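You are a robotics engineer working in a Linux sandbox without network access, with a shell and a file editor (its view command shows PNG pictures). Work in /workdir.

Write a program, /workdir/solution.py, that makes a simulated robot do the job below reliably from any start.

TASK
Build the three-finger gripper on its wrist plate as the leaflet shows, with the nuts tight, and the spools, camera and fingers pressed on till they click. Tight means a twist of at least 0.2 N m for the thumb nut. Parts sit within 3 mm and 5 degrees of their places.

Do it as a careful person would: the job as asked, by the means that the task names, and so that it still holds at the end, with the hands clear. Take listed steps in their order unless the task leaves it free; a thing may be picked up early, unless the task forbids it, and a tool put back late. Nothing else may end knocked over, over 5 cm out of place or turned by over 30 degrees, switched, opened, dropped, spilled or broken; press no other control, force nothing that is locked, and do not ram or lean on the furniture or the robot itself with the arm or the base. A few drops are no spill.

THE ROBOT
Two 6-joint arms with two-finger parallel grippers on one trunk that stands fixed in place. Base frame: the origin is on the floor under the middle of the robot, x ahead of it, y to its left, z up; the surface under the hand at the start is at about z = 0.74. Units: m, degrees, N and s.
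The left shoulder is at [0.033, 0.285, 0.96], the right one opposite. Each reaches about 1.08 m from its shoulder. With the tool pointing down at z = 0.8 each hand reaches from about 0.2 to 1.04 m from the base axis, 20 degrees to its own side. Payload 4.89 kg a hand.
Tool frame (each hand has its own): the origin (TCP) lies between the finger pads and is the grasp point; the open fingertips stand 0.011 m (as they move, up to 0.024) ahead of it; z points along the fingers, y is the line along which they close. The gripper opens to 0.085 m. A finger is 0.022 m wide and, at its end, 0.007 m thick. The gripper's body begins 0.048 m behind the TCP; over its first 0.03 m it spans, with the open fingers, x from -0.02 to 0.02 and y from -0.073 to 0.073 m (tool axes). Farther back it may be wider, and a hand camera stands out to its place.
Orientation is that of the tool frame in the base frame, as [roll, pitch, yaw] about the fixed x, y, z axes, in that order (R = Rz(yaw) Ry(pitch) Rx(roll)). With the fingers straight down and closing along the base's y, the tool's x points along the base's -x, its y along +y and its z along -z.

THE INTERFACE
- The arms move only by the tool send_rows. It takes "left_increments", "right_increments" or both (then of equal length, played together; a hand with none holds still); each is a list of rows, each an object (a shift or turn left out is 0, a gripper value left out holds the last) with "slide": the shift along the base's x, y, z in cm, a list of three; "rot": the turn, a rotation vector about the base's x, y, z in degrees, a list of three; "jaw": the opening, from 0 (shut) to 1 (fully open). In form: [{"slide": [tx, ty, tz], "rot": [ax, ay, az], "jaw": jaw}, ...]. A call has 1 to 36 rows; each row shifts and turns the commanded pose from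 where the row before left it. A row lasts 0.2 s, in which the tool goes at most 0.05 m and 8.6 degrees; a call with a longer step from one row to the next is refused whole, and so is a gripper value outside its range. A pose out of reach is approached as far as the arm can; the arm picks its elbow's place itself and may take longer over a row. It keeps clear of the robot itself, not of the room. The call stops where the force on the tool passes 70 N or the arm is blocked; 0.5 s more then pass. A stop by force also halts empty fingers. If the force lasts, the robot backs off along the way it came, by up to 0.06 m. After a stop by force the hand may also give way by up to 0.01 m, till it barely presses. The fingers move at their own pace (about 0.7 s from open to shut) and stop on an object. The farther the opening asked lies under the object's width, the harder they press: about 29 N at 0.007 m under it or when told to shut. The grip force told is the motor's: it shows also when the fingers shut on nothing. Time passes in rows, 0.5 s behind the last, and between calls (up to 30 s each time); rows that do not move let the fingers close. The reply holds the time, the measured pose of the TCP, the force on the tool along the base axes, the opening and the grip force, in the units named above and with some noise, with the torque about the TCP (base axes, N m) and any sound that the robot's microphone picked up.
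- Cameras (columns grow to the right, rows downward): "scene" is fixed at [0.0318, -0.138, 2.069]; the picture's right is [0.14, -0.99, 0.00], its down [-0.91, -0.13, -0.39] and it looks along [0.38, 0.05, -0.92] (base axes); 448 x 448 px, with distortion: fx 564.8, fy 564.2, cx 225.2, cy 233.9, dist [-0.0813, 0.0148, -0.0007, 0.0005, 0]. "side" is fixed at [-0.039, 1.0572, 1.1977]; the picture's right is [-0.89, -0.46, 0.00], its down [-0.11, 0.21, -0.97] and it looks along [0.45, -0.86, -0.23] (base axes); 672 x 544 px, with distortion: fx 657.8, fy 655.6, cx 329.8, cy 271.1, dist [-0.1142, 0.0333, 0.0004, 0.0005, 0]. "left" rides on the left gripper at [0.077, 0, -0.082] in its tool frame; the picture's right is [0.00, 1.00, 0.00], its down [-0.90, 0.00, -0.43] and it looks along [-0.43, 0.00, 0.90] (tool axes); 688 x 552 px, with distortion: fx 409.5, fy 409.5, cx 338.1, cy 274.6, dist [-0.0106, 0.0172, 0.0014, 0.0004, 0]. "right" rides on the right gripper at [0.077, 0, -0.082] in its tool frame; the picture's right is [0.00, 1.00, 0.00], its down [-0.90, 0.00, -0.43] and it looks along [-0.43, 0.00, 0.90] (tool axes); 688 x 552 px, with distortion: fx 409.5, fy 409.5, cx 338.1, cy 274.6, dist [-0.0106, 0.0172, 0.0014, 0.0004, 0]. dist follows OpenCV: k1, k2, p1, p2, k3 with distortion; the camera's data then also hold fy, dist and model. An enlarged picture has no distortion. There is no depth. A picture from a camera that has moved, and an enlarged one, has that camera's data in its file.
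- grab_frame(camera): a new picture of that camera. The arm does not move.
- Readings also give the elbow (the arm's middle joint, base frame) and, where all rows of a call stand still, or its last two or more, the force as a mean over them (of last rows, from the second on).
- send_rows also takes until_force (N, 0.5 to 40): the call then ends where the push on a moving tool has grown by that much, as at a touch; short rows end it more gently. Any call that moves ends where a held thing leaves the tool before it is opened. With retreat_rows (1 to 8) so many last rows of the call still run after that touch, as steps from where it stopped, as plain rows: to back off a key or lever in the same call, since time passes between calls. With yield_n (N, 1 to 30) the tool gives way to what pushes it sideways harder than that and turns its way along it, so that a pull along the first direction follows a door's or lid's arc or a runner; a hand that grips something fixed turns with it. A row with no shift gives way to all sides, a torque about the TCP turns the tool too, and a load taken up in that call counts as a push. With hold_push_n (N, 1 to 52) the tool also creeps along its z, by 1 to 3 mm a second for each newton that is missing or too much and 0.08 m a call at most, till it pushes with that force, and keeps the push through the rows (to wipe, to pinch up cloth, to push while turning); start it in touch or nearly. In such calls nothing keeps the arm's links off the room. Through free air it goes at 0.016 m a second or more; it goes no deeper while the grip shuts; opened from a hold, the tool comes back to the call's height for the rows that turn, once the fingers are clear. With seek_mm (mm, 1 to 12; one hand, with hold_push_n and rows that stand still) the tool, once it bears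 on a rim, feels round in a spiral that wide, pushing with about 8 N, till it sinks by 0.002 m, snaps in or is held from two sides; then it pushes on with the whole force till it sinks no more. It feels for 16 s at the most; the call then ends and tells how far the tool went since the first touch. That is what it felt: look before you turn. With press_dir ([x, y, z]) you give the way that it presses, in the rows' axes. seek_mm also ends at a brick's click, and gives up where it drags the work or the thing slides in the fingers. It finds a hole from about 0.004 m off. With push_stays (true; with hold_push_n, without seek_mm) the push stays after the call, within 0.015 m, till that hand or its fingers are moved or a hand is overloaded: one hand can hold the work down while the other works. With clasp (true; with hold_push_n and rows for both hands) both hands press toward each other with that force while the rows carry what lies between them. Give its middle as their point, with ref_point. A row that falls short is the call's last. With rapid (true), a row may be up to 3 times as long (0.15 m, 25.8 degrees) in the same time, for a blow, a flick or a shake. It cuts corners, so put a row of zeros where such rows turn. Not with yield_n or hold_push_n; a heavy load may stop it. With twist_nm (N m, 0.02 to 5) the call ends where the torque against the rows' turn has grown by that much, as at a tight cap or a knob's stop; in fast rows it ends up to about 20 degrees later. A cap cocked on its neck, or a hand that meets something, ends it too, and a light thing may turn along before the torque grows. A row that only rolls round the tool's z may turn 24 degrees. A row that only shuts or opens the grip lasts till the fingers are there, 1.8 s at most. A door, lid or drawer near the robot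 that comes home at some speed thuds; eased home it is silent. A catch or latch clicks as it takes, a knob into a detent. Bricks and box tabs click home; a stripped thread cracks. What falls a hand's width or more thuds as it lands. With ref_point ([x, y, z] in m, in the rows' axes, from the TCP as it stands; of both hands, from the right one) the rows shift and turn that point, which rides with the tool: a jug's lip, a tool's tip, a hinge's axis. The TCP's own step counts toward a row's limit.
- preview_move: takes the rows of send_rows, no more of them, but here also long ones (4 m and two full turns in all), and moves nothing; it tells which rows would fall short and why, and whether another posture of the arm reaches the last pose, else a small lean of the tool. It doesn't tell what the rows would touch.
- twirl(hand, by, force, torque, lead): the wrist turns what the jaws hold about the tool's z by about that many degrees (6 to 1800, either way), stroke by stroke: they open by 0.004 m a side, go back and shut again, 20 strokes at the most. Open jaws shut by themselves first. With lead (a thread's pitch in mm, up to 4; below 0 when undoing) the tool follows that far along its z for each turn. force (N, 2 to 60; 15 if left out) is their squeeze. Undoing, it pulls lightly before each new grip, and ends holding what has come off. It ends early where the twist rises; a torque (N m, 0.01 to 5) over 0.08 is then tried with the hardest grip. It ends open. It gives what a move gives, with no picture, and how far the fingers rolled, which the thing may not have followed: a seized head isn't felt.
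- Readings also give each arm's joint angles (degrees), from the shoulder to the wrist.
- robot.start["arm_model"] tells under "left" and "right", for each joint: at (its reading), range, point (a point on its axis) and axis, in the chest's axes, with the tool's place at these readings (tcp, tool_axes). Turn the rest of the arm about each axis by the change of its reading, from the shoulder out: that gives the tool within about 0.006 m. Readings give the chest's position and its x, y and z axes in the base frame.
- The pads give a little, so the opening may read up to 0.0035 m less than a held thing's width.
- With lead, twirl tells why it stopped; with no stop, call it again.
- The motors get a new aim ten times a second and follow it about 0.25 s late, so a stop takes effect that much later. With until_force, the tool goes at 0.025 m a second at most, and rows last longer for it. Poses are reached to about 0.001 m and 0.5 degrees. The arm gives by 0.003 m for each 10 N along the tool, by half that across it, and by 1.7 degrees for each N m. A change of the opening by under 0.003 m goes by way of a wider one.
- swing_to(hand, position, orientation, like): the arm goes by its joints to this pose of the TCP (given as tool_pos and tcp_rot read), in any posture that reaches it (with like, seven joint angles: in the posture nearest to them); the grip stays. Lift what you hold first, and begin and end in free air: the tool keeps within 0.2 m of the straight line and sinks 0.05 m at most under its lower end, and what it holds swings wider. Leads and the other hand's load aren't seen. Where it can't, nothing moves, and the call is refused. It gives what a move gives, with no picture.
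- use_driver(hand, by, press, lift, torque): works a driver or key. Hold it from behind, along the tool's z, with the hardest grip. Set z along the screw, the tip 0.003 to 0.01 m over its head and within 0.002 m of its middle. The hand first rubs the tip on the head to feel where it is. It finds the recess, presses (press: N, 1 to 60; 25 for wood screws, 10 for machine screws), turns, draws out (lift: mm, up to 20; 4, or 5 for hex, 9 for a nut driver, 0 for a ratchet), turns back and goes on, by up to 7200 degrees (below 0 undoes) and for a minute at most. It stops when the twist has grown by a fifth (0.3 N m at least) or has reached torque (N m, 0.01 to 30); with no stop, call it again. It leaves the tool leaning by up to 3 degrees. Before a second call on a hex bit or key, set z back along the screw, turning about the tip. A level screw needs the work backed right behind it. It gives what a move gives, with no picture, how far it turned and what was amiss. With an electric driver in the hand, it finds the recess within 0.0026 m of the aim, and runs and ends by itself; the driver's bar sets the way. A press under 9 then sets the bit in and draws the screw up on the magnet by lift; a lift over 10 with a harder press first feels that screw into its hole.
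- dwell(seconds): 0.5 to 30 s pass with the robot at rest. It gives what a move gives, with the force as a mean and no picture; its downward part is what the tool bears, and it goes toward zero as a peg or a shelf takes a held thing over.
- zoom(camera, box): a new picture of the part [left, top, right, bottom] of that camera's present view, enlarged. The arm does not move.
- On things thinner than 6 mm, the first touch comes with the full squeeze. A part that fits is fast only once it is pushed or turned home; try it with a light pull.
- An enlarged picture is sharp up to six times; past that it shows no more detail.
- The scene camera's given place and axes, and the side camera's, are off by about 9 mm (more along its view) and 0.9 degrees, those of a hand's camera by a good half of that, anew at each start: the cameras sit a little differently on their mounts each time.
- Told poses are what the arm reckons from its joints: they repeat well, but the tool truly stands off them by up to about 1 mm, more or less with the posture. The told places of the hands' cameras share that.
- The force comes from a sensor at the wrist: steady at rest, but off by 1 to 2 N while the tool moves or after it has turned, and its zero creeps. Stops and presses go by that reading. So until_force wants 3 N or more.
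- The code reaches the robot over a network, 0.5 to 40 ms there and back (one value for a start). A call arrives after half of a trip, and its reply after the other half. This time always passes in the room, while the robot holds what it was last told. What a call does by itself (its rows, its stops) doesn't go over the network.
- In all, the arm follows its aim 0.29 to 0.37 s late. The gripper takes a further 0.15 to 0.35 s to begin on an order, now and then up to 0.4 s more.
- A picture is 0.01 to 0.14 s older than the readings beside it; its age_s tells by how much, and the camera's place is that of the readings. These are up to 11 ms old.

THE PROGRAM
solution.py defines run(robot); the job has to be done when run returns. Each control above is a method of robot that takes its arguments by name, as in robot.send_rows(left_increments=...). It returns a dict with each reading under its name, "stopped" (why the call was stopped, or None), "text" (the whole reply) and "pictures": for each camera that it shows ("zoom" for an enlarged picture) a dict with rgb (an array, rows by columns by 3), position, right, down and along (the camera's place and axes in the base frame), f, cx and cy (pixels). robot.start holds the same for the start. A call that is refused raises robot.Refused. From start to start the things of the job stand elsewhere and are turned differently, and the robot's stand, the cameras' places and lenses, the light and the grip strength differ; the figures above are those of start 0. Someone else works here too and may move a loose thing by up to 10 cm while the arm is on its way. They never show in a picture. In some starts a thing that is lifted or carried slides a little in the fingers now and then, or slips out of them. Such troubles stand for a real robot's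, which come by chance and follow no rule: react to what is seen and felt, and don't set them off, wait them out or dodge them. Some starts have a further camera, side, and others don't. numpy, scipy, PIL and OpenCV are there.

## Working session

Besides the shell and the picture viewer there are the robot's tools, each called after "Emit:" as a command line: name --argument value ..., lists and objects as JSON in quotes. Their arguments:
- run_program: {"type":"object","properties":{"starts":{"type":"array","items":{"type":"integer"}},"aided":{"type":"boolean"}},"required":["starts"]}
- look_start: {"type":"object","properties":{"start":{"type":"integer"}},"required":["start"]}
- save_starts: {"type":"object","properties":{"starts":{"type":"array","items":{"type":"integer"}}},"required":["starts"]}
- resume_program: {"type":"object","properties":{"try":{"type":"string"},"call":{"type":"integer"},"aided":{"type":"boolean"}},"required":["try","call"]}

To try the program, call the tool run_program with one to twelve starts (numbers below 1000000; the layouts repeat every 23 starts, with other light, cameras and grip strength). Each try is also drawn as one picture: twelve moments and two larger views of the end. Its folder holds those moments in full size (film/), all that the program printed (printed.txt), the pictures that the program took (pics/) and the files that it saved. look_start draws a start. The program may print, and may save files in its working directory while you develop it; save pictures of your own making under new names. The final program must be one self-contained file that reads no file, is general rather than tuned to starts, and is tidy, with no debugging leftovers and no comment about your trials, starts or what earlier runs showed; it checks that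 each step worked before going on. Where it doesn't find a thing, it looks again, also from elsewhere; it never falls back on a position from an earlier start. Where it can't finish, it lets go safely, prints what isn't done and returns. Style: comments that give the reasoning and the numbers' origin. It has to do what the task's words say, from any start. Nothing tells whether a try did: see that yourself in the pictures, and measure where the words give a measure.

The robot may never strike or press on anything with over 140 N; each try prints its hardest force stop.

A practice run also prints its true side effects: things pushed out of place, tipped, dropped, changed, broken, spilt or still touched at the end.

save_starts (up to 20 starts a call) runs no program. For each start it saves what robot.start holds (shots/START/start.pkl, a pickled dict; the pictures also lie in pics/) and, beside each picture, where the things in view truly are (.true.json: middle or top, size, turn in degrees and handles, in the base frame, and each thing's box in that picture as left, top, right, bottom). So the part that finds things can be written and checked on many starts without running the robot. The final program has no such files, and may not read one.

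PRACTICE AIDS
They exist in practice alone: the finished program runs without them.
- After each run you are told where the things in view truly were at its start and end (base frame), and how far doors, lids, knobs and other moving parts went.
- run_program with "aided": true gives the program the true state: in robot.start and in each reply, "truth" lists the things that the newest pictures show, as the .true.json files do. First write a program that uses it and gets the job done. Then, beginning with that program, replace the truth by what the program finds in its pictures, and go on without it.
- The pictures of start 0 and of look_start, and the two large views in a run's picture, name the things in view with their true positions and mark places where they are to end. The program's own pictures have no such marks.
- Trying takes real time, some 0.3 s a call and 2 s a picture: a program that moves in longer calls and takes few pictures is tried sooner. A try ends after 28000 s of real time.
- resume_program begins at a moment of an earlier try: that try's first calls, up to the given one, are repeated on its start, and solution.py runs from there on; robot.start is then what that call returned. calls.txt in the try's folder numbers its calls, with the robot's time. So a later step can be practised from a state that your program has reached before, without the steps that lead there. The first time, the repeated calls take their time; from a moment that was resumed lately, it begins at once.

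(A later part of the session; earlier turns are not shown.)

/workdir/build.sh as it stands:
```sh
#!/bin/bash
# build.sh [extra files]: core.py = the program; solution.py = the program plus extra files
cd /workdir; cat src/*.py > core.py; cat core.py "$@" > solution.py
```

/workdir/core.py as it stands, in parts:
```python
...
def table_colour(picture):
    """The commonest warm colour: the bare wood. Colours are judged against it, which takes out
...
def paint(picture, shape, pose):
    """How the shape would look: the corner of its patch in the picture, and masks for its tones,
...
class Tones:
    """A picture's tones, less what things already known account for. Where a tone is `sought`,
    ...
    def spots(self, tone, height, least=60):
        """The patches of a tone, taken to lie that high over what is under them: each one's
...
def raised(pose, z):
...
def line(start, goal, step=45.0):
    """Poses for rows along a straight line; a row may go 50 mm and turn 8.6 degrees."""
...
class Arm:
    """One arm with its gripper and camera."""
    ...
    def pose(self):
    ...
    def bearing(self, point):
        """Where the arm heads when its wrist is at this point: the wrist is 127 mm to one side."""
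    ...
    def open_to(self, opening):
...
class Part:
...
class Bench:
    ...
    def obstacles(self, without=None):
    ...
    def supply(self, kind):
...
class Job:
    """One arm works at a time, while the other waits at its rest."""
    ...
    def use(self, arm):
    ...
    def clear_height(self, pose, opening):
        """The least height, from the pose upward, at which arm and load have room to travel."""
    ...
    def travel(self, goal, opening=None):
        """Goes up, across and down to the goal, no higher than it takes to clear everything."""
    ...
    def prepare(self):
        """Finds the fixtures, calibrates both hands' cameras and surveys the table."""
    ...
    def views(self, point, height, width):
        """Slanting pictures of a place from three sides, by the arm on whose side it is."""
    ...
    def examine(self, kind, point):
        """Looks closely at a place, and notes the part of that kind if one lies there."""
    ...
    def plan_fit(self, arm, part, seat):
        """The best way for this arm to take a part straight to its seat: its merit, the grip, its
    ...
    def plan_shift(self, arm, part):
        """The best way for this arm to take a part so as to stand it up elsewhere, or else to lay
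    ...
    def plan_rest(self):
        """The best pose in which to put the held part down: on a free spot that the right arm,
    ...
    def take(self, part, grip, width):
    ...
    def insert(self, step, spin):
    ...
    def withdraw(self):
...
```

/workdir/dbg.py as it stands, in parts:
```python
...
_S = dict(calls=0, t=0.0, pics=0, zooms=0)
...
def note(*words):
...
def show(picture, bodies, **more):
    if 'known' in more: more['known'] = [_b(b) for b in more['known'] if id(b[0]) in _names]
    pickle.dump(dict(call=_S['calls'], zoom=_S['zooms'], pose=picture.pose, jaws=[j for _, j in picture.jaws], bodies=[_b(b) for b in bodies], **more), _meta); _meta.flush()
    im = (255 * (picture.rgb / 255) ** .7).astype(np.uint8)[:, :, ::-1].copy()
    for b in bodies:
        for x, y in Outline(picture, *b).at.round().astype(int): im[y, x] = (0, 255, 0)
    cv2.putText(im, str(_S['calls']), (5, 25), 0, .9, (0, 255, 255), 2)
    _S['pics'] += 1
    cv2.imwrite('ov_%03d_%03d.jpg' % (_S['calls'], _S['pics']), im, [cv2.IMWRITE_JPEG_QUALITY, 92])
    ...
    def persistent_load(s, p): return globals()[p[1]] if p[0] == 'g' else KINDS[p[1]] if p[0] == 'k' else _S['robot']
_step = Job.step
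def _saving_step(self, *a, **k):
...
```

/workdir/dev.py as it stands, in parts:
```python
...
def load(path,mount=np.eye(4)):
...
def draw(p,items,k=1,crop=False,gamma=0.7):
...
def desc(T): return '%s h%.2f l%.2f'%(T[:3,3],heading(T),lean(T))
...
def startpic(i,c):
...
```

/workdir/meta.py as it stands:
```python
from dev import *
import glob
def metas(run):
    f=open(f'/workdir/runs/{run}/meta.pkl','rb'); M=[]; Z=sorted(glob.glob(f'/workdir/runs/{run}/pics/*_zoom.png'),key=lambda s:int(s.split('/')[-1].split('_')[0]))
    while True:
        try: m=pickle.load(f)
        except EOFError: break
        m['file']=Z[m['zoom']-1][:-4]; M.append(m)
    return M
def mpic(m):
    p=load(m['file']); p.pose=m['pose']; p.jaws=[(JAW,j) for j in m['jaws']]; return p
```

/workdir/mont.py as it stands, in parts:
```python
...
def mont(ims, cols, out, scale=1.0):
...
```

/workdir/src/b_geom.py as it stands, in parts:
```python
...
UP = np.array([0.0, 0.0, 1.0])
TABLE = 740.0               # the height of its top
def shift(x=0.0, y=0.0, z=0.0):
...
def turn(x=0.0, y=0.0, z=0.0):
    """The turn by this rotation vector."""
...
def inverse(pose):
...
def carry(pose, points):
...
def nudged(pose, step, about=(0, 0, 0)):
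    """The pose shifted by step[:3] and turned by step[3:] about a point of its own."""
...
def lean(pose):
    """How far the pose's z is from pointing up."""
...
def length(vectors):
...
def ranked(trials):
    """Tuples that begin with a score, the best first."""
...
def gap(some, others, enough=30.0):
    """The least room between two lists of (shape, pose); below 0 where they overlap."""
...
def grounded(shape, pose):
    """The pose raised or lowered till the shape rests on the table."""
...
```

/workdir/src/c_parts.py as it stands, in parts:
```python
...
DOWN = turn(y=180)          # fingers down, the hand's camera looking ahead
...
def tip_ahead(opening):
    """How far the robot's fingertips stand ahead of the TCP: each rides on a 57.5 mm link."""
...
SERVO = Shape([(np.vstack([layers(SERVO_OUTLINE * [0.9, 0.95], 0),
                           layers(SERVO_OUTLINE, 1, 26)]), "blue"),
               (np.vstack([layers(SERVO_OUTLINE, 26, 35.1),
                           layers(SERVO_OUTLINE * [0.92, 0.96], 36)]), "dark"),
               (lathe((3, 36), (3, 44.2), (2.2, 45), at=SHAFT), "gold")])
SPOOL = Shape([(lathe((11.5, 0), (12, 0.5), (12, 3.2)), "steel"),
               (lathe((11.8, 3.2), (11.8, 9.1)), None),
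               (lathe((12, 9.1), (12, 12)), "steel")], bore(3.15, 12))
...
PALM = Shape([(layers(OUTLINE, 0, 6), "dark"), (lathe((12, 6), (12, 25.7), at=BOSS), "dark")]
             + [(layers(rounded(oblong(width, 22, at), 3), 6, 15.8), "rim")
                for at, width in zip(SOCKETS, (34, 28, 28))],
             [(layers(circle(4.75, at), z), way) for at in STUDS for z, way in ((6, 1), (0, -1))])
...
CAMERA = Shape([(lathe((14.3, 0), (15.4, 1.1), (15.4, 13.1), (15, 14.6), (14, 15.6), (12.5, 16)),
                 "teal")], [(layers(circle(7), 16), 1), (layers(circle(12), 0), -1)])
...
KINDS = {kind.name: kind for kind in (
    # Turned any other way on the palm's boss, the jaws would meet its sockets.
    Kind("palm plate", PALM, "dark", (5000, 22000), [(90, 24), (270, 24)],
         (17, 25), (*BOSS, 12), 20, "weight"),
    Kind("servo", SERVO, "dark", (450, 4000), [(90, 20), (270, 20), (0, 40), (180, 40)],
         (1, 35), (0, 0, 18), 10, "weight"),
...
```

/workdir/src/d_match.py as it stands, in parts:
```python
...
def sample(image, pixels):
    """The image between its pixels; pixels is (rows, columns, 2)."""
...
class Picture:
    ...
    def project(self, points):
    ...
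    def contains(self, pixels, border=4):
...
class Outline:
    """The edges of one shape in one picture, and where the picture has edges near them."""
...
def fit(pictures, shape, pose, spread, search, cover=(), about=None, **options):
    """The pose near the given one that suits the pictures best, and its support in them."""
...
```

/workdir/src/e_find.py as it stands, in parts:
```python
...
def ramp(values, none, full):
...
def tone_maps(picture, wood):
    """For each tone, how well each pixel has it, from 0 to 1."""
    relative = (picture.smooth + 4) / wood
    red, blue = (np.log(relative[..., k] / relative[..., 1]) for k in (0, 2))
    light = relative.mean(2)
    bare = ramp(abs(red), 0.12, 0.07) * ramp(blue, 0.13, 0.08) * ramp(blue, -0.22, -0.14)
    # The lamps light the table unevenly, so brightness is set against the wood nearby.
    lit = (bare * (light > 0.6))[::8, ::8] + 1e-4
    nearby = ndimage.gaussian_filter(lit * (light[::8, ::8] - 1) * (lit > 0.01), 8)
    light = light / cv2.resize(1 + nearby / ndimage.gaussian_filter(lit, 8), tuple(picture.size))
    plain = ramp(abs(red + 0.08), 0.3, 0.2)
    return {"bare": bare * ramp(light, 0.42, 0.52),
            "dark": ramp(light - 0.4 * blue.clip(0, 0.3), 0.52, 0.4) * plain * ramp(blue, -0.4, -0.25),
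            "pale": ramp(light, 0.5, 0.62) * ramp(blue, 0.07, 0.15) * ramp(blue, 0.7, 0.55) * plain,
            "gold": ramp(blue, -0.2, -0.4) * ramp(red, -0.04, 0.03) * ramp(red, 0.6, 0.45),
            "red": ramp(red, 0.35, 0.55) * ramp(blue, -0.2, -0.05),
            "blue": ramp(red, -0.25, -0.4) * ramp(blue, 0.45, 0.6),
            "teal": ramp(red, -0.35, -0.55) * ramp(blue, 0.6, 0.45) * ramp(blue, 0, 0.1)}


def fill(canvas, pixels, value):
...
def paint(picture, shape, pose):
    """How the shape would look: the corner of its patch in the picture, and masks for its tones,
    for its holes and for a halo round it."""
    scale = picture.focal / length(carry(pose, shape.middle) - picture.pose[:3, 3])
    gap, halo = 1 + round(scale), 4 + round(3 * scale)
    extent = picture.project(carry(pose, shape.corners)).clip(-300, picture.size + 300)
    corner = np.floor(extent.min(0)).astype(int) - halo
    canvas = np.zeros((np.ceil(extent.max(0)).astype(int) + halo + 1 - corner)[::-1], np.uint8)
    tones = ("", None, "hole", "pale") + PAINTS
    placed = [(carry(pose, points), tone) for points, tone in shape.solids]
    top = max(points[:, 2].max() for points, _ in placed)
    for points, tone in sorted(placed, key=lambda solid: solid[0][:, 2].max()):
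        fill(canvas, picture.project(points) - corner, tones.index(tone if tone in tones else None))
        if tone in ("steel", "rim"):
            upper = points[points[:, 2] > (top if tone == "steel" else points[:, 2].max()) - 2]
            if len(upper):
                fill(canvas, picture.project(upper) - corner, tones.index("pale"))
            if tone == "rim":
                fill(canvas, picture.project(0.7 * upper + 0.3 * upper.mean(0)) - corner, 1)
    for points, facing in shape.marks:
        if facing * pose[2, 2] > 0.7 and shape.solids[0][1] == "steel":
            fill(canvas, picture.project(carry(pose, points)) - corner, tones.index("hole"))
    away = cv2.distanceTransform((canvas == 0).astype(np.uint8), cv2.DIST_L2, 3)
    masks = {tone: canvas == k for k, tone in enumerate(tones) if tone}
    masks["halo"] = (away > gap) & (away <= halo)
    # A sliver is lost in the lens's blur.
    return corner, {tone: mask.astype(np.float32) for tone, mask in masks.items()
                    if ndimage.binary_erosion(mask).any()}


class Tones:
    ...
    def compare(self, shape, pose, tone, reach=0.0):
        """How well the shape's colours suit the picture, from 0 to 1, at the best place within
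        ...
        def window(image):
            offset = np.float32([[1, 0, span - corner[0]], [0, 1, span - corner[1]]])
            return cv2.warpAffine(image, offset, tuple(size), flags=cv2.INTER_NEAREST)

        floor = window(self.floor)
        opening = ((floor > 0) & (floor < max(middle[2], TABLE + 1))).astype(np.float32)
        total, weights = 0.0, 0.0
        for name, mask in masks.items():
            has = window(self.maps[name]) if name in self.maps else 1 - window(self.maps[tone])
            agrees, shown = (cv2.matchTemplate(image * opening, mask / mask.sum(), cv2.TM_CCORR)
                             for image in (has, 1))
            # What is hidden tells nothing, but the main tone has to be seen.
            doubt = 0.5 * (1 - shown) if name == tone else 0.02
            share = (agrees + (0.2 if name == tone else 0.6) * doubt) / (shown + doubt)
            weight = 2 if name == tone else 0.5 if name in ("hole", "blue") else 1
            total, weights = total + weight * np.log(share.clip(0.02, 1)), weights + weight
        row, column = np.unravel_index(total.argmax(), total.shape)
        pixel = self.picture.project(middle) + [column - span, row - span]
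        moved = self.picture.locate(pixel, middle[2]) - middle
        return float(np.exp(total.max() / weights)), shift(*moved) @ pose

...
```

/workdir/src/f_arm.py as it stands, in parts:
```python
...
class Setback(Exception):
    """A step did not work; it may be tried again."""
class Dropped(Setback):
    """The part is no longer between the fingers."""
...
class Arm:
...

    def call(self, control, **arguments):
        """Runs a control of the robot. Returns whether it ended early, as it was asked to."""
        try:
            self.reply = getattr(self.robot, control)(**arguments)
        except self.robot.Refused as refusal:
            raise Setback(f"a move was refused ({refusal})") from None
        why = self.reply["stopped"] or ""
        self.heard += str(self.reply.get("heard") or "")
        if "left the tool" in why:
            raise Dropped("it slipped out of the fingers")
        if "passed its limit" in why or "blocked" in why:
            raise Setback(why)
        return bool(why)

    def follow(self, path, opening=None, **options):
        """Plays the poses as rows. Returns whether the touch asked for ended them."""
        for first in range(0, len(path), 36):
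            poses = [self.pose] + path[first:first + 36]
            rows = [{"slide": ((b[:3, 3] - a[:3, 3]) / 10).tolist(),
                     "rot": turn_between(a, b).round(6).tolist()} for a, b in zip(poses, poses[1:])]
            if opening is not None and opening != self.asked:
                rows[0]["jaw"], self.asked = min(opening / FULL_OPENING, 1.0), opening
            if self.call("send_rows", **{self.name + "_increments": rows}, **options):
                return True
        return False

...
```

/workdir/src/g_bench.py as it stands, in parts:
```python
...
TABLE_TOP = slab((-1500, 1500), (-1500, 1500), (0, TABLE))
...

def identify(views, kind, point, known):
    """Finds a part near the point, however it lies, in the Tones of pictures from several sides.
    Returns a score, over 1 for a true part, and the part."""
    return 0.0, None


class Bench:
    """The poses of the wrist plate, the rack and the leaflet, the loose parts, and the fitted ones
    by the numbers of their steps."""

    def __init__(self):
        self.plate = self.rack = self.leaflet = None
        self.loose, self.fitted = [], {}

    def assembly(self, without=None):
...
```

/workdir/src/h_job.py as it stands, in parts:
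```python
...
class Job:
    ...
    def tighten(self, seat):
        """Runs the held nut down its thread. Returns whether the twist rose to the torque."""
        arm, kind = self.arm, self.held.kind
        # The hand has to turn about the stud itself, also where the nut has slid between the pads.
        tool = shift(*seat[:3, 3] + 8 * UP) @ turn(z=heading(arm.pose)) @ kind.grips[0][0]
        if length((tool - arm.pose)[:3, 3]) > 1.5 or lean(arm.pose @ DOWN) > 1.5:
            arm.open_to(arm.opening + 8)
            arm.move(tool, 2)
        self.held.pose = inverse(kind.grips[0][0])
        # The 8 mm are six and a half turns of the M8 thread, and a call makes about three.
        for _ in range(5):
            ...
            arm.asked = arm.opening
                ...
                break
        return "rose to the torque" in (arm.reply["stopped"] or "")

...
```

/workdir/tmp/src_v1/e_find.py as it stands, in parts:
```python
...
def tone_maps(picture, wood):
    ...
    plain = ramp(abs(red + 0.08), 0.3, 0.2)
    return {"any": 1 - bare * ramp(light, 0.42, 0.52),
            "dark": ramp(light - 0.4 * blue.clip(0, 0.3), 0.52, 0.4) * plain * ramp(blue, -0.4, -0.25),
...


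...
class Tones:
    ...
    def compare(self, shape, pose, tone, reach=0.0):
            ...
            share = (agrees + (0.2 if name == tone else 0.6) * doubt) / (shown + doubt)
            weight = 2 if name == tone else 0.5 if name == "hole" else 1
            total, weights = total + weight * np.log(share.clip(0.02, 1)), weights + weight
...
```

```bash
cd /workdir && cat > ed.py <<'E'
def sub(path, a, b, count=1):
    path='/workdir/'+path
    s=open(path).read(); assert a in s, (path,a); open(path,'w').write(s.replace(a,b,count))
def between(path, a, b, new):
    path='/workdir/'+path
    s=open(path).read(); i=s.index(a); j=s.index(b,i) if b else len(s); open(path,'w').write(s[:i]+new+s[j:])
E
python3 - <<'E'
from ed import *
f='src/e_find.py'
sub(f,'''"bare": bare * ramp(light, 0.42, 0.52)''','''"any": 1 - bare * ramp(light, 0.42, 0.52)''')
sub(f,'''            has = window(self.maps[name]) if''','''            if name == "blue" != tone:      # from above, the blue sides are too dim to tell
                name = "any"
            has = window(self.maps[name]) if''')
sub(f,'''0.5 if name in ("hole", "blue") else 1''','''0.5 if name == "hole" else 1''')
E
./build.sh dbg.py && python3 t10.py 0 2 5 9 11 12 2>&1 | cut -c1-220
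cat > fake.py <<'E'
"""Offline checks of the planners with a robot that does nothing."""
from dev import *
import time
class Fake:
    class Refused(Exception): pass
    def __init__(s,i): s.start=pickle.load(open(f'/workdir/shots/{i}/start.pkl','rb'))
def job_of(i):
    j=Job(Fake(i)); b=j.bench; b.plate,b.rack,b.leaflet,L=pickle.load(open(f'/workdir/tmp/bench{i}.pkl','rb')); b.loose=[Part(KINDS[n],p) for n,p in L]; j.arm=j.right; return j
if __name__=='__main__':
    j=job_of(12); b=j.bench
    for name,k in KINDS.items():
        for att in [turn(y=90),turn(y=180)] if k.round else [turn(y=90),turn(x=90),turn(x=-80),turn(x=160)] if k.shape is not PALM else [turn(x=30),turn(y=30)]:
            p=Part(k,grounded(k.shape,shift(520,-560)@turn(z=40)@att)); t=time.time()
            m,g,w=j.plan_shift(j.right,p)
            if g is None: print(name,lean(att),'none'); continue
            j.held=Part(k,inverse(g)); j.right.reply=dict(j.right.reply,right_grip_width=w/1000); t1=time.time(); r=j.plan_rest()
            tl=lambda T: lean(T@DOWN)*np.sign(T[2,0])
            print(name,'lean %.0f merit %.1f w %.0f take %.0f leave %.0f -> lean %.0f'%(lean(att),m,w,tl(p.pose@g),tl(r@g),lean(r)),'tip',carry(g,(0,0,tip_ahead(w))).round(1),r[:2,3].round(),'%.1f %.1fs'%(t1-t,time.time()-t1))
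E
python3 fake.py
```

```text
0 20 lacks [] (np.float64(10.7), 'palm plate') 4.2
2 20 lacks [] (np.float64(11.4), 'palm plate') 4.3
5 20 lacks [] (np.float64(10.9), 'palm plate') 3.7
9 20 lacks [] (np.float64(11.0), 'palm plate') 4.4
11 20 lacks [] (np.float64(12.2), 'palm plate') 4.0
12 20 lacks [] (np.float64(11.9), 'palm plate') 3.8
palm plate lean 30 merit 8.6 w 24 take 20 leave -10 -> lean 0 tip [-0.   2.4 12.1] [ 385. -406.] 0.1 0.6s
palm plate lean 30 merit 2.2 w 24 take -30 leave -0 -> lean 0 tip [-0.  4. 12.] [ 385. -406.] 0.2 0.6s
servo lean 90 merit 8.2 w 40 take 50 leave -40 -> lean 0 tip [ 1.4  0.  11.1] [ 445. -365.] 0.2 0.5s
servo lean 90 merit 8.6 w 20 take 40 leave -50 -> lean 0 tip [-0.  -6.9 24.3] [ 725. -400.] 0.2 0.5s
servo lean 80 merit 9.4 w 20 take -40 leave 40 -> lean 0 tip [ 0.   5.8 11.1] [ 445. -365.] 0.2 0.6s
servo lean 160 merit -8.1 w 20 take 40 leave -30 -> lean 90 tip [-0.  -7.8 22.5] [ 422. -365.] 0.2 0.6s
finger tip lean 90 merit 6.8 w 19 take 60 leave -30 -> lean 0 tip [-0.7  0.   6.1] [ 445. -365.] 0.8 0.7s
finger tip lean 180 merit -9.3 w 19 take 50 leave -40 -> lean 90 tip [ 0.5  1.9 15.4] [ 468. -397.] 1.2 0.6s
thumb nut lean 90 merit 7.2 w 26 take 50 leave -40 -> lean 0 tip [4.  0.  9.1] [ 480. -400.] 0.9 0.6s
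thumb nut lean 180 merit -11.7 w 26 take 60 leave -30 -> lean 90 tip [ 1.8  6.5 11.8] [ 469. -397.] 1.2 0.7s
camera lean 90 merit 5.4 w 31 take -40 leave 50 -> lean 0 tip [ 6.9 -0.   8.8] [ 480. -400.] 1.1 0.7s
camera lean 180 merit -10.3 w 31 take 50 leave -40 -> lean 90 tip [1.8 6.7 7.2] [ 472. -398.] 1.2 0.6s
spool lean 90 merit 4.6 w 24 take -30 leave 60 -> lean 0 tip [ 6.  -0.  10.2] [ 690. -365.] 0.9 0.6s
spool lean 180 merit -11.7 w 24 take 60 leave -30 -> lean 90 tip [1.5 5.7 1.8] [ 474. -399.] 1.1 0.7s
pillar lean 90 merit 8.2 w 18 take 40 leave -50 -> lean 0 tip [ 1.4  0.  24.3] [ 725. -400.] 0.9 0.5s
pillar lean 180 merit -9.3 w 18 take 50 leave -40 -> lean 90 tip [ 0.4  1.4 26.8] [ 460. -395.] 1.2 0.6s
thumb lean 90 merit 7.2 w 14 take -30 leave 61 -> lean 0 tip [ 5.8  2.4 23.6] [ 410. -361.] 0.2 0.6s
thumb lean 90 merit 8.6 w 24 take 50 leave -40 -> lean 0 tip [-0.   2.  37.1] [ 729. -400.] 0.2 0.5s
thumb lean 80 merit 9.3 w 24 take -40 leave 40 -> lean 0 tip [ 0.   5.2 37.7] [ 414. -365.] 0.2 0.6s
thumb lean 160 merit -8.1 w 24 take 40 leave -30 -> lean 90 tip [-0.  -0.9 48.5] [ 370. -342.] 0.2 0.6s
finger lean 90 merit 7.6 w 14 take -40 leave 51 -> lean 0 tip [ 1.4  2.2 22.3] [ 410. -361.] 0.2 0.6s
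finger lean 90 merit 8.6 w 18 take 50 leave -40 -> lean 0 tip [-0.   2.  37.1] [ 729. -400.] 0.2 0.5s
finger lean 80 merit 9.3 w 18 take -40 leave 40 -> lean 0 tip [ 0.   5.1 37.7] [ 414. -365.] 0.2 0.5s
finger lean 160 merit -8.1 w 18 take 40 leave -30 -> lean 90 tip [-0.  -0.8 48.5] [ 370. -342.] 0.2 0.6s
```

```bash
cd /workdir && cat > x_drops.py <<'E'

def _run(robot):
    job = Job(robot); job.prepare(); bench = job.bench
    rng = np.random.default_rng(int(bench.plate[0, 3])); done = []
    names = ["servo", "spool", "pillar", "thumb nut", "finger tip", "finger", "camera", "thumb"] + ["servo", "spool", "pillar", "thumb nut", "finger tip", "finger"] + ["spool", "thumb nut", "finger tip", "servo", "pillar", "palm plate"]
    for name in names:
        kind = KINDS[name]
        try:
            o = [(*job.plan_fit(job.right, p, p.pose), p) for p in bench.supply(kind) if p.standing]
            if not o or ranked(o)[0][0] == -np.inf: continue
            m, grip, width, _, part = ranked(o)[0]
            job.use(job.right); arm = job.arm
            job.take(part, grip, width)
            spot = job.plan_rest()[:3, 3]
            tilt = rng.uniform(0, 85) * (kind.shape is not PALM)
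            if kind.shape in (SPOOL, CAMERA): tilt = rng.uniform(70, 89)
            goal = shift(*spot) @ shift(z=70) @ turn(z=arm.bearing(spot)) @ turn(y=-tilt) @ DOWN
            goal = raised(goal, job.clear_height(goal, 50))
            job.travel(goal); job.held = None
            arm.open_to(width + 15)
            for picture in job.views(spot, 260, 480):
                tones = Tones(picture, job.arm.wood, bench.obstacles(), kind.side_tone)
                show(picture, [], search=(kind.name, spot, job.arm.wood), known=bench.obstacles())
                sp = [s for s in tones.spots(kind.side_tone, 12, 40) if s[1] < 1.5 * kind.shape.radius and all(length(s[0] - d) > 30 for d in done)]
                note(name, "tilt", tilt, "spots", [(s[0].round(), round(s[2])) for s in sp])
                if sp:
                    at = min(sp, key=lambda s: length(s[0] - spot))[0]; done.append(at)
                    job.examine(kind, at)
                    bench.loose.append(Part(KINDS["servo"], shift(at[0], at[1], TABLE - 8) @ turn(x=2)))
                    break
        except Setback as why:
            note("SETBACK", why); job.held = None
    job.withdraw()
E
./build.sh dbg.py x_drops.py
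```

```text
(no output)
```

Emit:
run_program --starts '[23,25]' --aided true

```text
start 23: the program ran to its end; ended at 12 s after 5 calls; force stops 0; side effects: none; picture: runs/010_start23/film.png
truly, at the start (base frame, m): servo motor middle [0.441, -0.062, 0.762], turned -147.0 degrees; spacer pillar middle [0.62, 0.176, 0.761], turned -129.0 degrees; servo motor middle [0.606, 0.289, 0.762], turned 31.0 degrees; spacer pillar middle [0.486, 0.049, 0.761], turned 0.0 degrees; servo motor middle [0.626, 0.123, 0.762], turned 121.0 degrees; spacer pillar middle [0.745, 0.101, 0.761], turned 113.0 degrees; palm plate middle [0.672, -0.27, 0.753], turned 168.0 degrees; finger tip middle [0.532, -0.004, 0.752], turned -115.0 degrees; finger tip middle [0.473, 0.091, 0.752], turned -160.0 degrees; finger tip middle [0.793, 0.015, 0.752], turned 161.0 degrees; tendon spool middle [0.65, 0.22, 0.746], turned 162.0 degrees; tendon spool middle [0.775, 0.218, 0.746], turned 18.0 degrees; tendon spool middle [0.716, -0.065, 0.746], turned -38.0 degrees; thumb nut middle [0.554, -0.235, 0.751], turned -89.0 degrees; thumb nut middle [0.683, -0.159, 0.751], turned 47.0 degrees; thumb nut middle [0.55, -0.135, 0.751], turned -48.0 degrees
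truly, at the end (base frame, m): servo motor middle [0.441, -0.062, 0.762], turned -147.0 degrees; spacer pillar middle [0.62, 0.176, 0.761], turned -129.0 degrees; servo motor middle [0.606, 0.289, 0.762], turned 31.0 degrees; spacer pillar middle [0.486, 0.049, 0.761], turned 0.0 degrees; servo motor middle [0.626, 0.123, 0.762], turned 121.0 degrees; spacer pillar middle [0.745, 0.101, 0.761], turned 113.0 degrees; palm plate middle [0.672, -0.27, 0.753], turned 168.0 degrees; finger tip middle [0.532, -0.004, 0.752], turned -115.0 degrees; finger tip middle [0.473, 0.091, 0.752], turned -160.0 degrees; finger tip middle [0.793, 0.015, 0.752], turned 161.0 degrees; tendon spool middle [0.65, 0.22, 0.746], turned 162.0 degrees; tendon spool middle [0.775, 0.218, 0.746], turned 18.0 degrees; tendon spool middle [0.716, -0.065, 0.746], turned -38.0 degrees; thumb nut middle [0.554, -0.235, 0.751], turned -89.0 degrees; thumb nut middle [0.683, -0.159, 0.751], turned 47.0 degrees; thumb nut middle [0.55, -0.135, 0.751], turned -48.0 degrees
solution.py", line 757, in pose
    pose = shift(*1000 * np.array(self.reply[self.name + "_tool_pos"]))
                                  ~~~~~~~~~~^^^^^^^^^^^^^^^^^^^^^^^^^
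KeyError: 'left_tool_pos'

start 25: the program ran to its end; ended at 13 s after 5 calls; force stops 0; side effects: none; picture: runs/010_start25/film.png
truly, at the start (base frame, m): servo motor middle [0.644, -0.034, 0.762], turned 173.0 degrees; spacer pillar middle [0.388, -0.04, 0.761], turned 105.0 degrees; servo motor middle [0.699, 0.106, 0.762], turned -78.0 degrees; spacer pillar middle [0.456, 0.047, 0.761], turned 37.0 degrees; servo motor middle [0.436, -0.128, 0.762], turned 158.0 degrees; spacer pillar middle [0.549, 0.121, 0.761], turned -25.0 degrees; palm plate middle [0.536, -0.375, 0.753], turned 114.0 degrees; finger tip middle [0.657, 0.174, 0.752], turned 8.0 degrees; finger tip middle [0.593, 0.132, 0.752], turned -177.0 degrees; finger tip middle [0.418, 0.085, 0.752], turned -3.0 degrees; tendon spool middle [0.596, -0.165, 0.746], turned 108.0 degrees; tendon spool middle [0.359, 0.1, 0.746], turned 115.0 degrees; tendon spool middle [0.353, -0.106, 0.746], turned -124.0 degrees; thumb nut middle [0.336, -0.397, 0.751], turned -88.0 degrees; thumb nut middle [0.44, -0.25, 0.751], turned 85.0 degrees; thumb nut middle [0.592, -0.514, 0.751], turned -91.0 degrees
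truly, at the end (base frame, m): servo motor middle [0.644, -0.034, 0.762], turned 173.0 degrees; spacer pillar middle [0.388, -0.04, 0.761], turned 105.0 degrees; servo motor middle [0.699, 0.106, 0.762], turned -78.0 degrees; spacer pillar middle [0.456, 0.047, 0.761], turned 37.0 degrees; servo motor middle [0.436, -0.128, 0.762], turned 158.0 degrees; spacer pillar middle [0.549, 0.121, 0.761], turned -25.0 degrees; palm plate middle [0.536, -0.375, 0.753], turned 114.0 degrees; finger tip middle [0.657, 0.174, 0.752], turned 8.0 degrees; finger tip middle [0.593, 0.132, 0.752], turned -177.0 degrees; finger tip middle [0.418, 0.085, 0.752], turned -3.0 degrees; tendon spool middle [0.596, -0.165, 0.746], turned 108.0 degrees; tendon spool middle [0.359, 0.1, 0.746], turned 115.0 degrees; tendon spool middle [0.353, -0.106, 0.746], turned -124.0 degrees; thumb nut middle [0.336, -0.397, 0.751], turned -88.0 degrees; thumb nut middle [0.44, -0.25, 0.751], turned 85.0 degrees; thumb nut middle [0.592, -0.514, 0.751], turned -91.0 degrees
solution.py", line 757, in pose
    pose = shift(*1000 * np.array(self.reply[self.name + "_tool_pos"]))
                                  ~~~~~~~~~~^^^^^^^^^^^^^^^^^^^^^^^^^
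KeyError: 'left_tool_pos'
```

```bash
cd /workdir && python3 - <<'E'
from ed import *
f='src/f_arm.py'
between(f,'    def call(','    def follow(','''    def call(self, control, **arguments):
        """Runs a control of the robot. Returns why it ended early, if it did so as was asked."""
        try:
            reply = getattr(self.robot, control)(**arguments)
        except self.robot.Refused as refusal:
            raise Setback(f"a move was refused ({refusal})") from None
        self.reply, why = {**self.reply, **reply}, reply.get("stopped") or ""
        self.heard += str(reply.get("heard") or "")
        if "left the tool" in why:
            raise Dropped("it slipped out of the fingers")
        if "passed its limit" in why or "blocked" in why:
            raise Setback(why)
        return why

''')
sub('src/h_job.py','''in (arm.reply["stopped"] or "")''','in stopped')
E
./build.sh dbg.py x_drops.py
```

```text
(no output)
```

Emit:
run_program --starts '[23]' --aided true

```text
start 23: the program ran to its end; ended at 565 s after 243 calls; force stops 0; side effects: hand palm on the floor; hand finger on the floor; picture: runs/011_start23/film.png
truly, at the start (base frame, m): servo motor middle [0.441, -0.062, 0.762], turned -147.0 degrees; spacer pillar middle [0.62, 0.176, 0.761], turned -129.0 degrees; servo motor middle [0.606, 0.289, 0.762], turned 31.0 degrees; spacer pillar middle [0.486, 0.049, 0.761], turned 0.0 degrees; servo motor middle [0.626, 0.123, 0.762], turned 121.0 degrees; spacer pillar middle [0.745, 0.101, 0.761], turned 113.0 degrees; palm plate middle [0.672, -0.27, 0.753], turned 168.0 degrees; finger tip middle [0.532, -0.004, 0.752], turned -115.0 degrees; finger tip middle [0.473, 0.091, 0.752], turned -160.0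 degrees; finger tip middle [0.793, 0.015, 0.752], turned 161.0 degrees; tendon spool middle [0.65, 0.22, 0.746], turned 162.0 degrees; tendon spool middle [0.775, 0.218, 0.746], turned 18.0 degrees; tendon spool middle [0.716, -0.065, 0.746], turned -38.0 degrees; thumb nut middle [0.554, -0.235, 0.751], turned -89.0 degrees; thumb nut middle [0.683, -0.159, 0.751], turned 47.0 degrees; thumb nut middle [0.55, -0.135, 0.751], turned -48.0 degrees
truly, at the end (base frame, m): servo motor middle [0.493, 0.118, 0.75], turned 157.0 degrees; spacer pillar middle [0.619, 0.149, 0.749], turned -56.0 degrees; servo motor middle [0.481, 0.27, 0.762], turned -161.0 degrees; spacer pillar middle [0.485, 0.049, 0.761], turned 1.0 degrees; servo motor middle [0.449, 0.321, 0.75], turned -156.0 degrees; spacer pillar middle [0.719, 0.162, 0.749], turned -170.0 degrees; palm plate middle [0.226, -0.606, 0.013], turned 102.0 degrees; finger tip middle [0.389, 0.031, 0.752], turned -102.0 degrees; finger tip middle [0.473, 0.091, 0.752], turned -160.0 degrees; finger tip middle [0.72, 0.055, 0.75], turned 106.0 degrees; tendon spool middle [0.576, 0.226, 0.746], turned 7.0 degrees; tendon spool middle [0.775, 0.218, 0.746], turned 18.0 degrees; tendon spool middle [0.716, -0.065, 0.746], turned -38.0 degrees; thumb nut middle [0.629, -0.415, 0.753], turned -84.0 degrees; thumb nut middle [0.683, -0.158, 0.751], turned 47.0 degrees; thumb nut middle [0.396, -0.148, 0.751], turned -34.0 degrees
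```

```bash
cd /workdir && grep -v -e 'at hover' -e examined runs/011_start23/log.txt | sed -e 's/array//g' -e 's/  */ /g' | cut -c1-170; ls runs/011_start23/film | tr '\n' ' '; python3 - <<'E'
import sys; sys.path.insert(0,'/workdir')
from dev import *
ims=[]
for i in (0,1,2,3,4,12):
    p=startpic(i,'scene'); g=np.stack(np.meshgrid(np.arange(900,-900,-5),np.arange(1200,0,-5))[::-1],-1); g=np.insert(g,2,740,axis=-1)
    im=sample(p.rgb,p.project(g)).astype(np.uint8)[:,:,::-1].copy(); im[~p.contains(p.project(g))]=0
    for x in (200,400,600,800,1000): cv2.line(im,(0,(1200-x)//5),(12,(1200-x)//5),(0,255,0))
    ims.append(im)
mont(ims,3,'tmp/m.jpg')
E
```

```text
[11 24] calibrated left [ 0.12 2.31 4.01 -0.04 0.21 0.1 3.25 -0.01 0.06 -0.05 -0. 0.07] 0.84
[11 24] error [ 0. 0. -0.06]
[24 48] calibrated right [ 5.19 0.46 3.65 0.25 -0.28 -0.56 -1.14 2.19 0.36 0. -0.02 0.01] 0.85
[24 48] error [ 0.47 -0.55 -0.36]
[32 63] found 20
[42 94] servo tilt 54.81 spots [(([442., 323., 752.]), 1057)]
[57 141] > send_rows ['heard: thud']
[60 151] spool tilt 88.78 spots [(([576., 226., 752.]), 407), (([607., 279., 788.]), 42)]
[77 196] pillar tilt 0.97 spots [(([720., 162., 752.]), 592), (([581., 219., 781.]), 242), (([604., 270., 788.]), 157), (([614., 276., 788.]), 56)]
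[94 238] thumb nut tilt 22.89 spots [(([ 398., -147., 752.]), 608)]
[110 274] finger tip tilt 29.26 spots [(([389., 30., 752.]), 412), (([416., -65., 778.]), 298), (([439., 275., 771.]), 181), (([297., 40., 752.]), 86), (([511., -80., 768
[123 305] > send_rows ["right hand out of reach, approached as far as the arm can: row 7 (row 7: the arm would meet the robot's body; short by 0.003 m and 1.0 degrees)"]
[123 305] SETBACK the arm fell short
[124 309] > send_rows ['heard: thud, thud']
[129 318] > send_rows ["right hand out of reach, approached as far as the arm can: row 12 (row 12: the arm would meet the robot's body; short by 0.019 m and 5.0 degrees)"
[129 318] SETBACK the arm fell short
[130 322] > send_rows ['heard: thud']
[135 331] > send_rows ["right hand out of reach, approached as far as the arm can: row 12 (row 12: the arm would meet the robot's body; short by 0.005 m and 2.0 degrees)"
[135 331] SETBACK the arm fell short
[136 335] > send_rows ['heard: thud, thud']
[141 343] > send_rows ["right hand out of reach, approached as far as the arm can: row 10 (row 10: the arm would meet the robot's body; short by 0.017 m and 3.0 degrees)"
[141 343] SETBACK the arm fell short
[147 353] SETBACK the fingers met something on their way down
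[149 357] SETBACK it is not where it was seen
[155 366] SETBACK the fingers met something on their way down
[156 370] > send_rows ['stopped in row 11 (right hand): the held thing left the tool; the commanded pose is now the measured one']
[156 370] SETBACK it slipped out of the fingers
[162 381] > send_rows ["right hand out of reach, approached as far as the arm can: row 10 (row 10: the arm would meet the robot's body; short by 0.027 m and 8.0 degrees)"
[162 381] SETBACK the arm fell short
[171 396] thumb nut tilt 20.18 spots [(([ 632., -415., 752.]), 526), (([ 679., -170., 752.]), 108)]
[187 432] finger tip tilt 22.72 spots [(([719., 55., 752.]), 482), (([516., 113., 752.]), 196)]
[200 459] > send_rows ['heard: thud']
[203 470] servo tilt 67.14 spots [(([508., 115., 752.]), 767), (([478., 260., 752.]), 41)]
[220 513] pillar tilt 26.74 spots [(([620., 149., 752.]), 547), (([696., 163., 781.]), 456), (([563., 221., 781.]), 386), (([716., -65., 752.]), 365), (([490., 37., 752.]
[234 546] > send_rows ['heard: thud']
[236 548] palm plate tilt 0.00 spots [(([ 214., -408., 752.]), 845), (([ 150., -473., 752.]), 521), (([ 528., -591., 752.]), 412), (([ 391., -644., 752.]), 100), (([ 439.
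[241 561] > send_rows ["right hand out of reach, approached as far as the arm can: row 29 (row 29: the arm would meet the robot's body; short by 0.001 m and 4.0 degrees)"
[241 561] SETBACK a move was refused (row 1 steps farther than a row can; nothing moved)
00_0s.png 01_28s.png 02_54s.png 03_82s.png 04_120s.png 05_157s.png 06_202s.png 07_256s.png 08_318s.png 09_377s.png 10_470s.png 11_565s.png 
```

View /workdir/tmp/m.jpg

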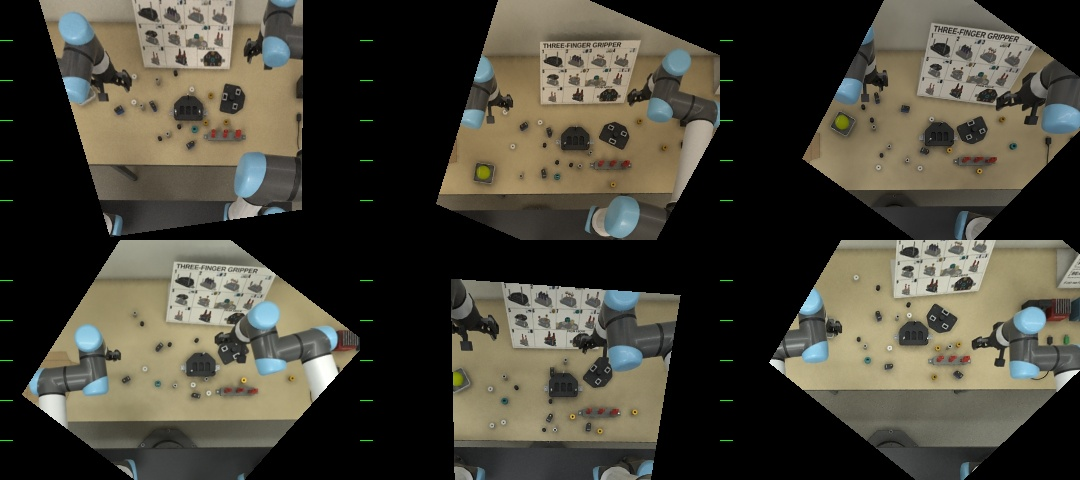

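```bash
cd /workdir && cat > ex.py <<'E'
from meta import *
import sys,time
def bodies(L): return [(getattr(core,n),p) for n,p in L]
def cases(run):
    M=[m for m in metas(run) if 'examine' in m]
    return [M[i:i+3] for i in range(0,len(M)-2,3)]
def crop(im,p,pt,r,size=170):
    c=p.project(pt); h=r*p.focal/length(pt-p.pose[:3,3])
    A=np.float32([[size/2/h,0,size/2-c[0]*size/2/h],[0,size/2/h,size/2-c[1]*size/2/h]]); return cv2.warpAffine(im,A,(size,size),flags=cv2.INTER_AREA),A
if __name__=='__main__':
    ims=[]
    for c in cases(sys.argv[1]):
        for m in c:
            p=mpic(m); n,pt,w=m['examine']; ims.append(crop(draw(p,[]),p,pt,KINDS[n].shape.radius+14,130)[0])
    mont(ims,9,'tmp/m.jpg')
E
python3 ex.py 011_start23
```

```text
(no output)
```

View /workdir/tmp/m.jpg

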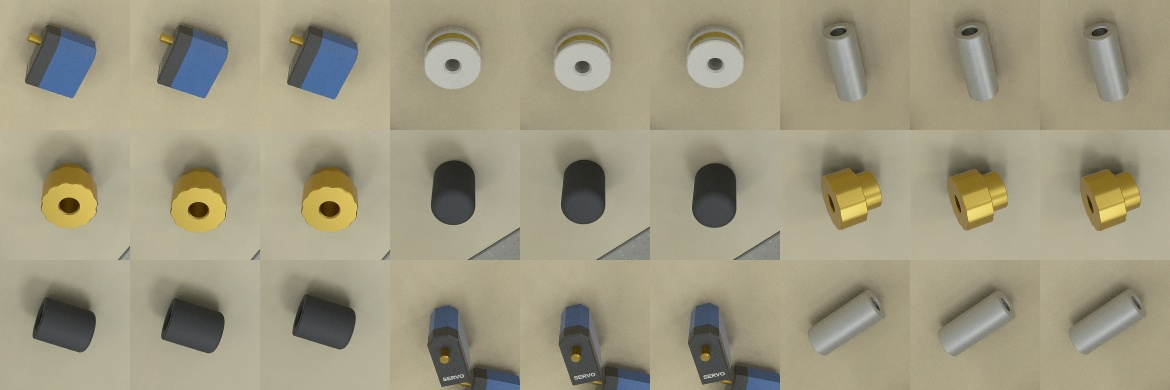

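```bash
cd /workdir && python3 - <<'E'
from ed import *
sub('dbg.py',"zoom=_S['zooms']","zoom=picture.zoom")
sub('dbg.py',"_step = Job.step","""_picture = Arm.picture
def _numbered(self, *a):
    p = _picture(self, *a); p.zoom = _S['zooms']; return p
Arm.picture = _numbered
_step = Job.step""")
sub('ex.py',"    return [M[i:i+3]","""    if run=='011_start23':
        Z=sorted(glob.glob(f'/workdir/runs/{run}/pics/*_zoom.png'),key=lambda s:int(s.split('/')[-1].split('_')[0]))
        for i,m in enumerate(M): m['file']=Z[m['zoom']-3+i%3][:-4]
    return [M[i:i+3]""")
f='src/e_find.py'
between(f,'    top = max(points[:, 2].max() for points, _ in placed)','    for points, facing in shape.marks:','''    upright = abs(pose[2, 2]) > 0.7
    top = max(points[:, 2].max() for points, _ in placed)
    for points, tone in sorted(placed, key=lambda solid: solid[0][:, 2].max() if upright
                               else -length(solid[0].mean(0) - picture.pose[:3, 3])):
        colour = tone if tone in tones else "pale" if tone == "steel" and not upright else None
        fill(canvas, picture.project(points) - corner, tones.index(colour))
        upper = points[points[:, 2] > (top if tone == "steel" else points[:, 2].max()) - 2]
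        if tone in ("steel", "rim") and len(upper):
            fill(canvas, picture.project(upper) - corner, tones.index("pale"))
            if tone == "rim":
                fill(canvas, picture.project(0.7 * upper + 0.3 * upper.mean(0)) - corner, 1)
''')
between('src/g_bench.py','def identify(','class Bench','''def crossing(pictures, points):
    """The point nearest to the sight lines from each picture's camera to its point."""
    rays = [point - picture.pose[:3, 3] for picture, point in zip(pictures, points)]
    across = [1.001 * np.eye(3) - np.outer(ray, ray) / (ray @ ray) for ray in rays]
    return np.linalg.solve(sum(across), sum(plane @ point for plane, point in zip(across, points)))


def identify(views, kind, point, known):
    """Finds a part near the point, however it lies, in the Tones of pictures from several sides.
    Returns a score, over 1 for a true part, and the part."""
    shape, pictures = kind.shape, [tones.picture for tones in views]

    def colours(pose):
        return np.mean([tones.compare(shape, pose, kind.side_tone)[0] for tones in views])

    def placed(pose, reach):
        """The pose shifted to where its colours suit all views."""
        points = [carry(tones.compare(shape, pose, kind.side_tone, reach)[1], shape.middle)
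                  for tones in views]
        pose = shift(*crossing(pictures, points) - carry(pose, shape.middle)) @ pose
        return colours(pose), pose

    def attitudes(step, middle):
        leans = range(0, 91 if kind.reversible else 181, step)
        for tilt, yaw, spin in itertools.product(leans, range(0, 360, step), range(0, 360, step)):
            if not (kind.round and spin or tilt % 180 == 0 and yaw):
                yield (shift(*middle) @ turn(z=yaw) @ turn(y=tilt) @ turn(z=spin)
                       @ shift(*-shape.middle))

    def fitted(pose, spread):
        pose, support = fit(pictures, shape, pose, spread, 0, known,
                            reaches=(6, 4, 2.5, 1.5, 0.8, 0.5))
        return support * colours(pose) / 0.45, pose

    rough = ranked(placed(pose, 35) for pose in attitudes(90, point))[0][1]
    trials = ranked(placed(pose, 8) for pose in attitudes(30, carry(rough, shape.middle)))
    found = [(0.0, rough)]
    for _, pose in [trial for trial in trials[:10] if trial[0] > 0.45]:
        score, pose = fitted(pose, [4, 4, 4, 12, 12, 12])
        # Lying level on the table is likelier than any other attitude, and is known more exactly.
        axis = abs(pose[2, :3]).argmax()
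        tilt = Rotation.align_vectors([UP], [pose[:3, axis] * np.sign(pose[2, axis])])[0]
        level = grounded(shape, nudged(pose, np.r_[0, 0, 0, tilt.as_rotvec(degrees=True)],
                                       shape.middle))
        level_score, level = fitted(level, [2, 2, 0, 0, 0, 5])
        found += [(0.93 * score, pose), (level_score, level)]
    score, pose = ranked(trial for trial in found
                         if trial[0] == 0 or -3 < gap([(shape, trial[1])], known + [TABLE_TOP]) < 3)[0]
    if kind.round:          # its y is laid level, as the jaws will close along that
        axis = pose[:3, 2] * (np.sign(pose[2, 2] + 1e-6) if kind.reversible else 1)
        pose = (shift(*carry(pose, shape.middle)) @ turn(z=np.degrees(np.arctan2(axis[1], axis[0])))
                @ turn(y=np.degrees(np.arccos(axis[2].clip(-1, 1)))) @ shift(*-shape.middle))
    return score, Part(kind, pose)


''')
E
cat > ti.py <<'E'
from ex import *
ims=[]; run=sys.argv[1]; C=cases(run); sel=[int(a) for a in sys.argv[2:]] or range(len(C))
for i in sel:
    c=C[i]; n,pt,w=c[0]['examine']; k=KINDS[n]; known=bodies(c[0]['known']); t=time.time()
    V=[Tones(mpic(m),w,known,k.side_tone) for m in c]; s,part=identify(V,k,pt,known)
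    print(i,c[0]['call'],n,'%.2f'%s,desc(part.pose),np.array([Outline(v.picture,*part.body,known).support() for v in V]),np.array([v.compare(*part.body,k.side_tone)[0] for v in V]),'%.0fs'%(time.time()-t),flush=True)
    for v in V:
        im,A=crop(draw(v.picture,[]),v.picture,part.middle if s>.5 else pt,k.shape.radius+(10 if s>.5 else 30),130)
        for x,y in (Outline(v.picture,*part.body,known).at@A[:,:2].T+A[:,2]).round().astype(int).clip(0,129): im[y,x]=(0,255,0)
        cv2.putText(im,str(i),(2,12),0,.45,(0,255,255),1); ims.append(im)
mont(ims,9,'tmp/m.png')
E
./build.sh dbg.py && python3 ti.py 011_start23
```

```text
0 49 servo 1.66 [427.44 324.04 750.  ] h171.20 l90.00 [0.87 0.8  0.89] [0.85 0.86 0.91] 66s
1 66 spool 1.57 [576.57 226.32 740.  ] h121.15 l0.00 [0.83 0.81 0.75] [0.88 0.88 0.88] 4s
2 84 pillar 1.25 [723.07 141.77 749.  ] h99.74 l90.00 [0.65 0.89 0.65] [0.8  0.78 0.74] 4s
3 101 thumb nut 1.79 [ 396.1 -148.2  740. ] h165.78 l0.00 [0.88 0.81 0.81] [0.97 0.96 0.97] 4s
4 116 finger tip 2.14 [389.09  30.58 740.  ] h92.84 l0.00 [0.99 0.99 0.96] [0.98 0.98 0.98] 4s
5 178 thumb nut 1.60 [ 619.31 -415.76  748.42] h4.17 l65.78 [0.73 0.89 0.82] [0.96 0.95 0.96] 4s
6 193 finger tip 1.83 [731.4   58.52 749.88] h-163.65 l89.66 [0.98 0.93 0.85] [0.98 0.98 0.91] 4s
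7 209 servo 0.00 [483.86 270.55 741.01] h180.00 l0.00 [0.37 0.33 0.27] [0.56 0.2  0.55] 67s
8 226 pillar 1.30 [602.58 137.27 749.  ] h34.29 l90.00 [0.76 0.89 0.64] [0.76 0.76 0.77] 3s
```

View /workdir/tmp/m.png

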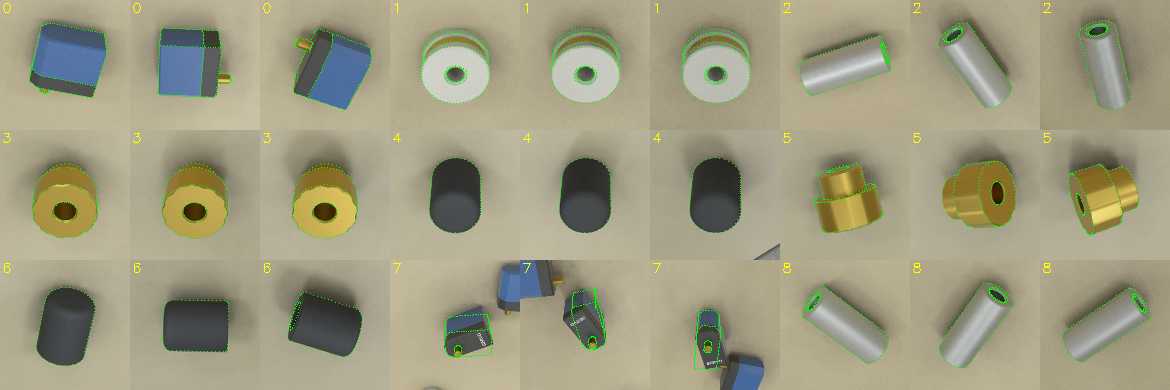

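```bash
cd /workdir && cat > tmp/b2.py <<'E'
import sys; sys.path.insert(0,'/workdir')
from ex import *
c=cases('011_start23')[7]; w=c[0]['examine'][2]
for m in c:
    p=mpic(m); T,s=fit([p],SERVO,shift(481,270,740)@turn(z=-161),[2,2,0,0,0,3],0,reaches=(3,2,1,.5))
    co,masks=paint(p,SERVO,T)
    for k in ('blue','dark'):
        yy,xx=np.nonzero(ndimage.binary_erosion(masks[k],iterations=3)); rel=(p.smooth[yy+co[1],xx+co[0]]+4)/w
        print(k,round(s,2),np.percentile(np.log(rel[:,0]/rel[:,1]),[10,50,90]),np.percentile(np.log(rel[:,2]/rel[:,1]),[10,50,90]),np.percentile(rel.mean(1),[10,90]), w, table_colour(p))
E
python3 tmp/b2.py
```

```text
blue 0.93 [-0.35 -0.32 -0.15] [0.39 0.59 0.62] [0.48 0.61] [140.4  130.38  99.64] [171.95 160.61 123.69]
dark 0.93 [-0.11 -0.09 -0.03] [0.07 0.23 0.25] [0.3  0.47] [140.4  130.38  99.64] [171.95 160.61 123.69]
blue 0.94 [-0.22 -0.16 -0.12] [0.33 0.39 0.49] [0.37 0.57] [140.4  130.38  99.64] [161.7  151.32 118.16]
dark 0.94 [-0.11 -0.09 -0.02] [0.05 0.24 0.26] [0.33 0.48] [140.4  130.38  99.64] [161.7  151.32 118.16]
blue 0.93 [-0.35 -0.31 -0.09] [0.3  0.57 0.6 ] [0.45 0.74] [140.4  130.38  99.64] [157.23 147.05 113.62]
dark 0.93 [-0.12 -0.09 -0.03] [0.07 0.23 0.26] [0.29 0.44] [140.4  130.38  99.64] [157.23 147.05 113.62]
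```

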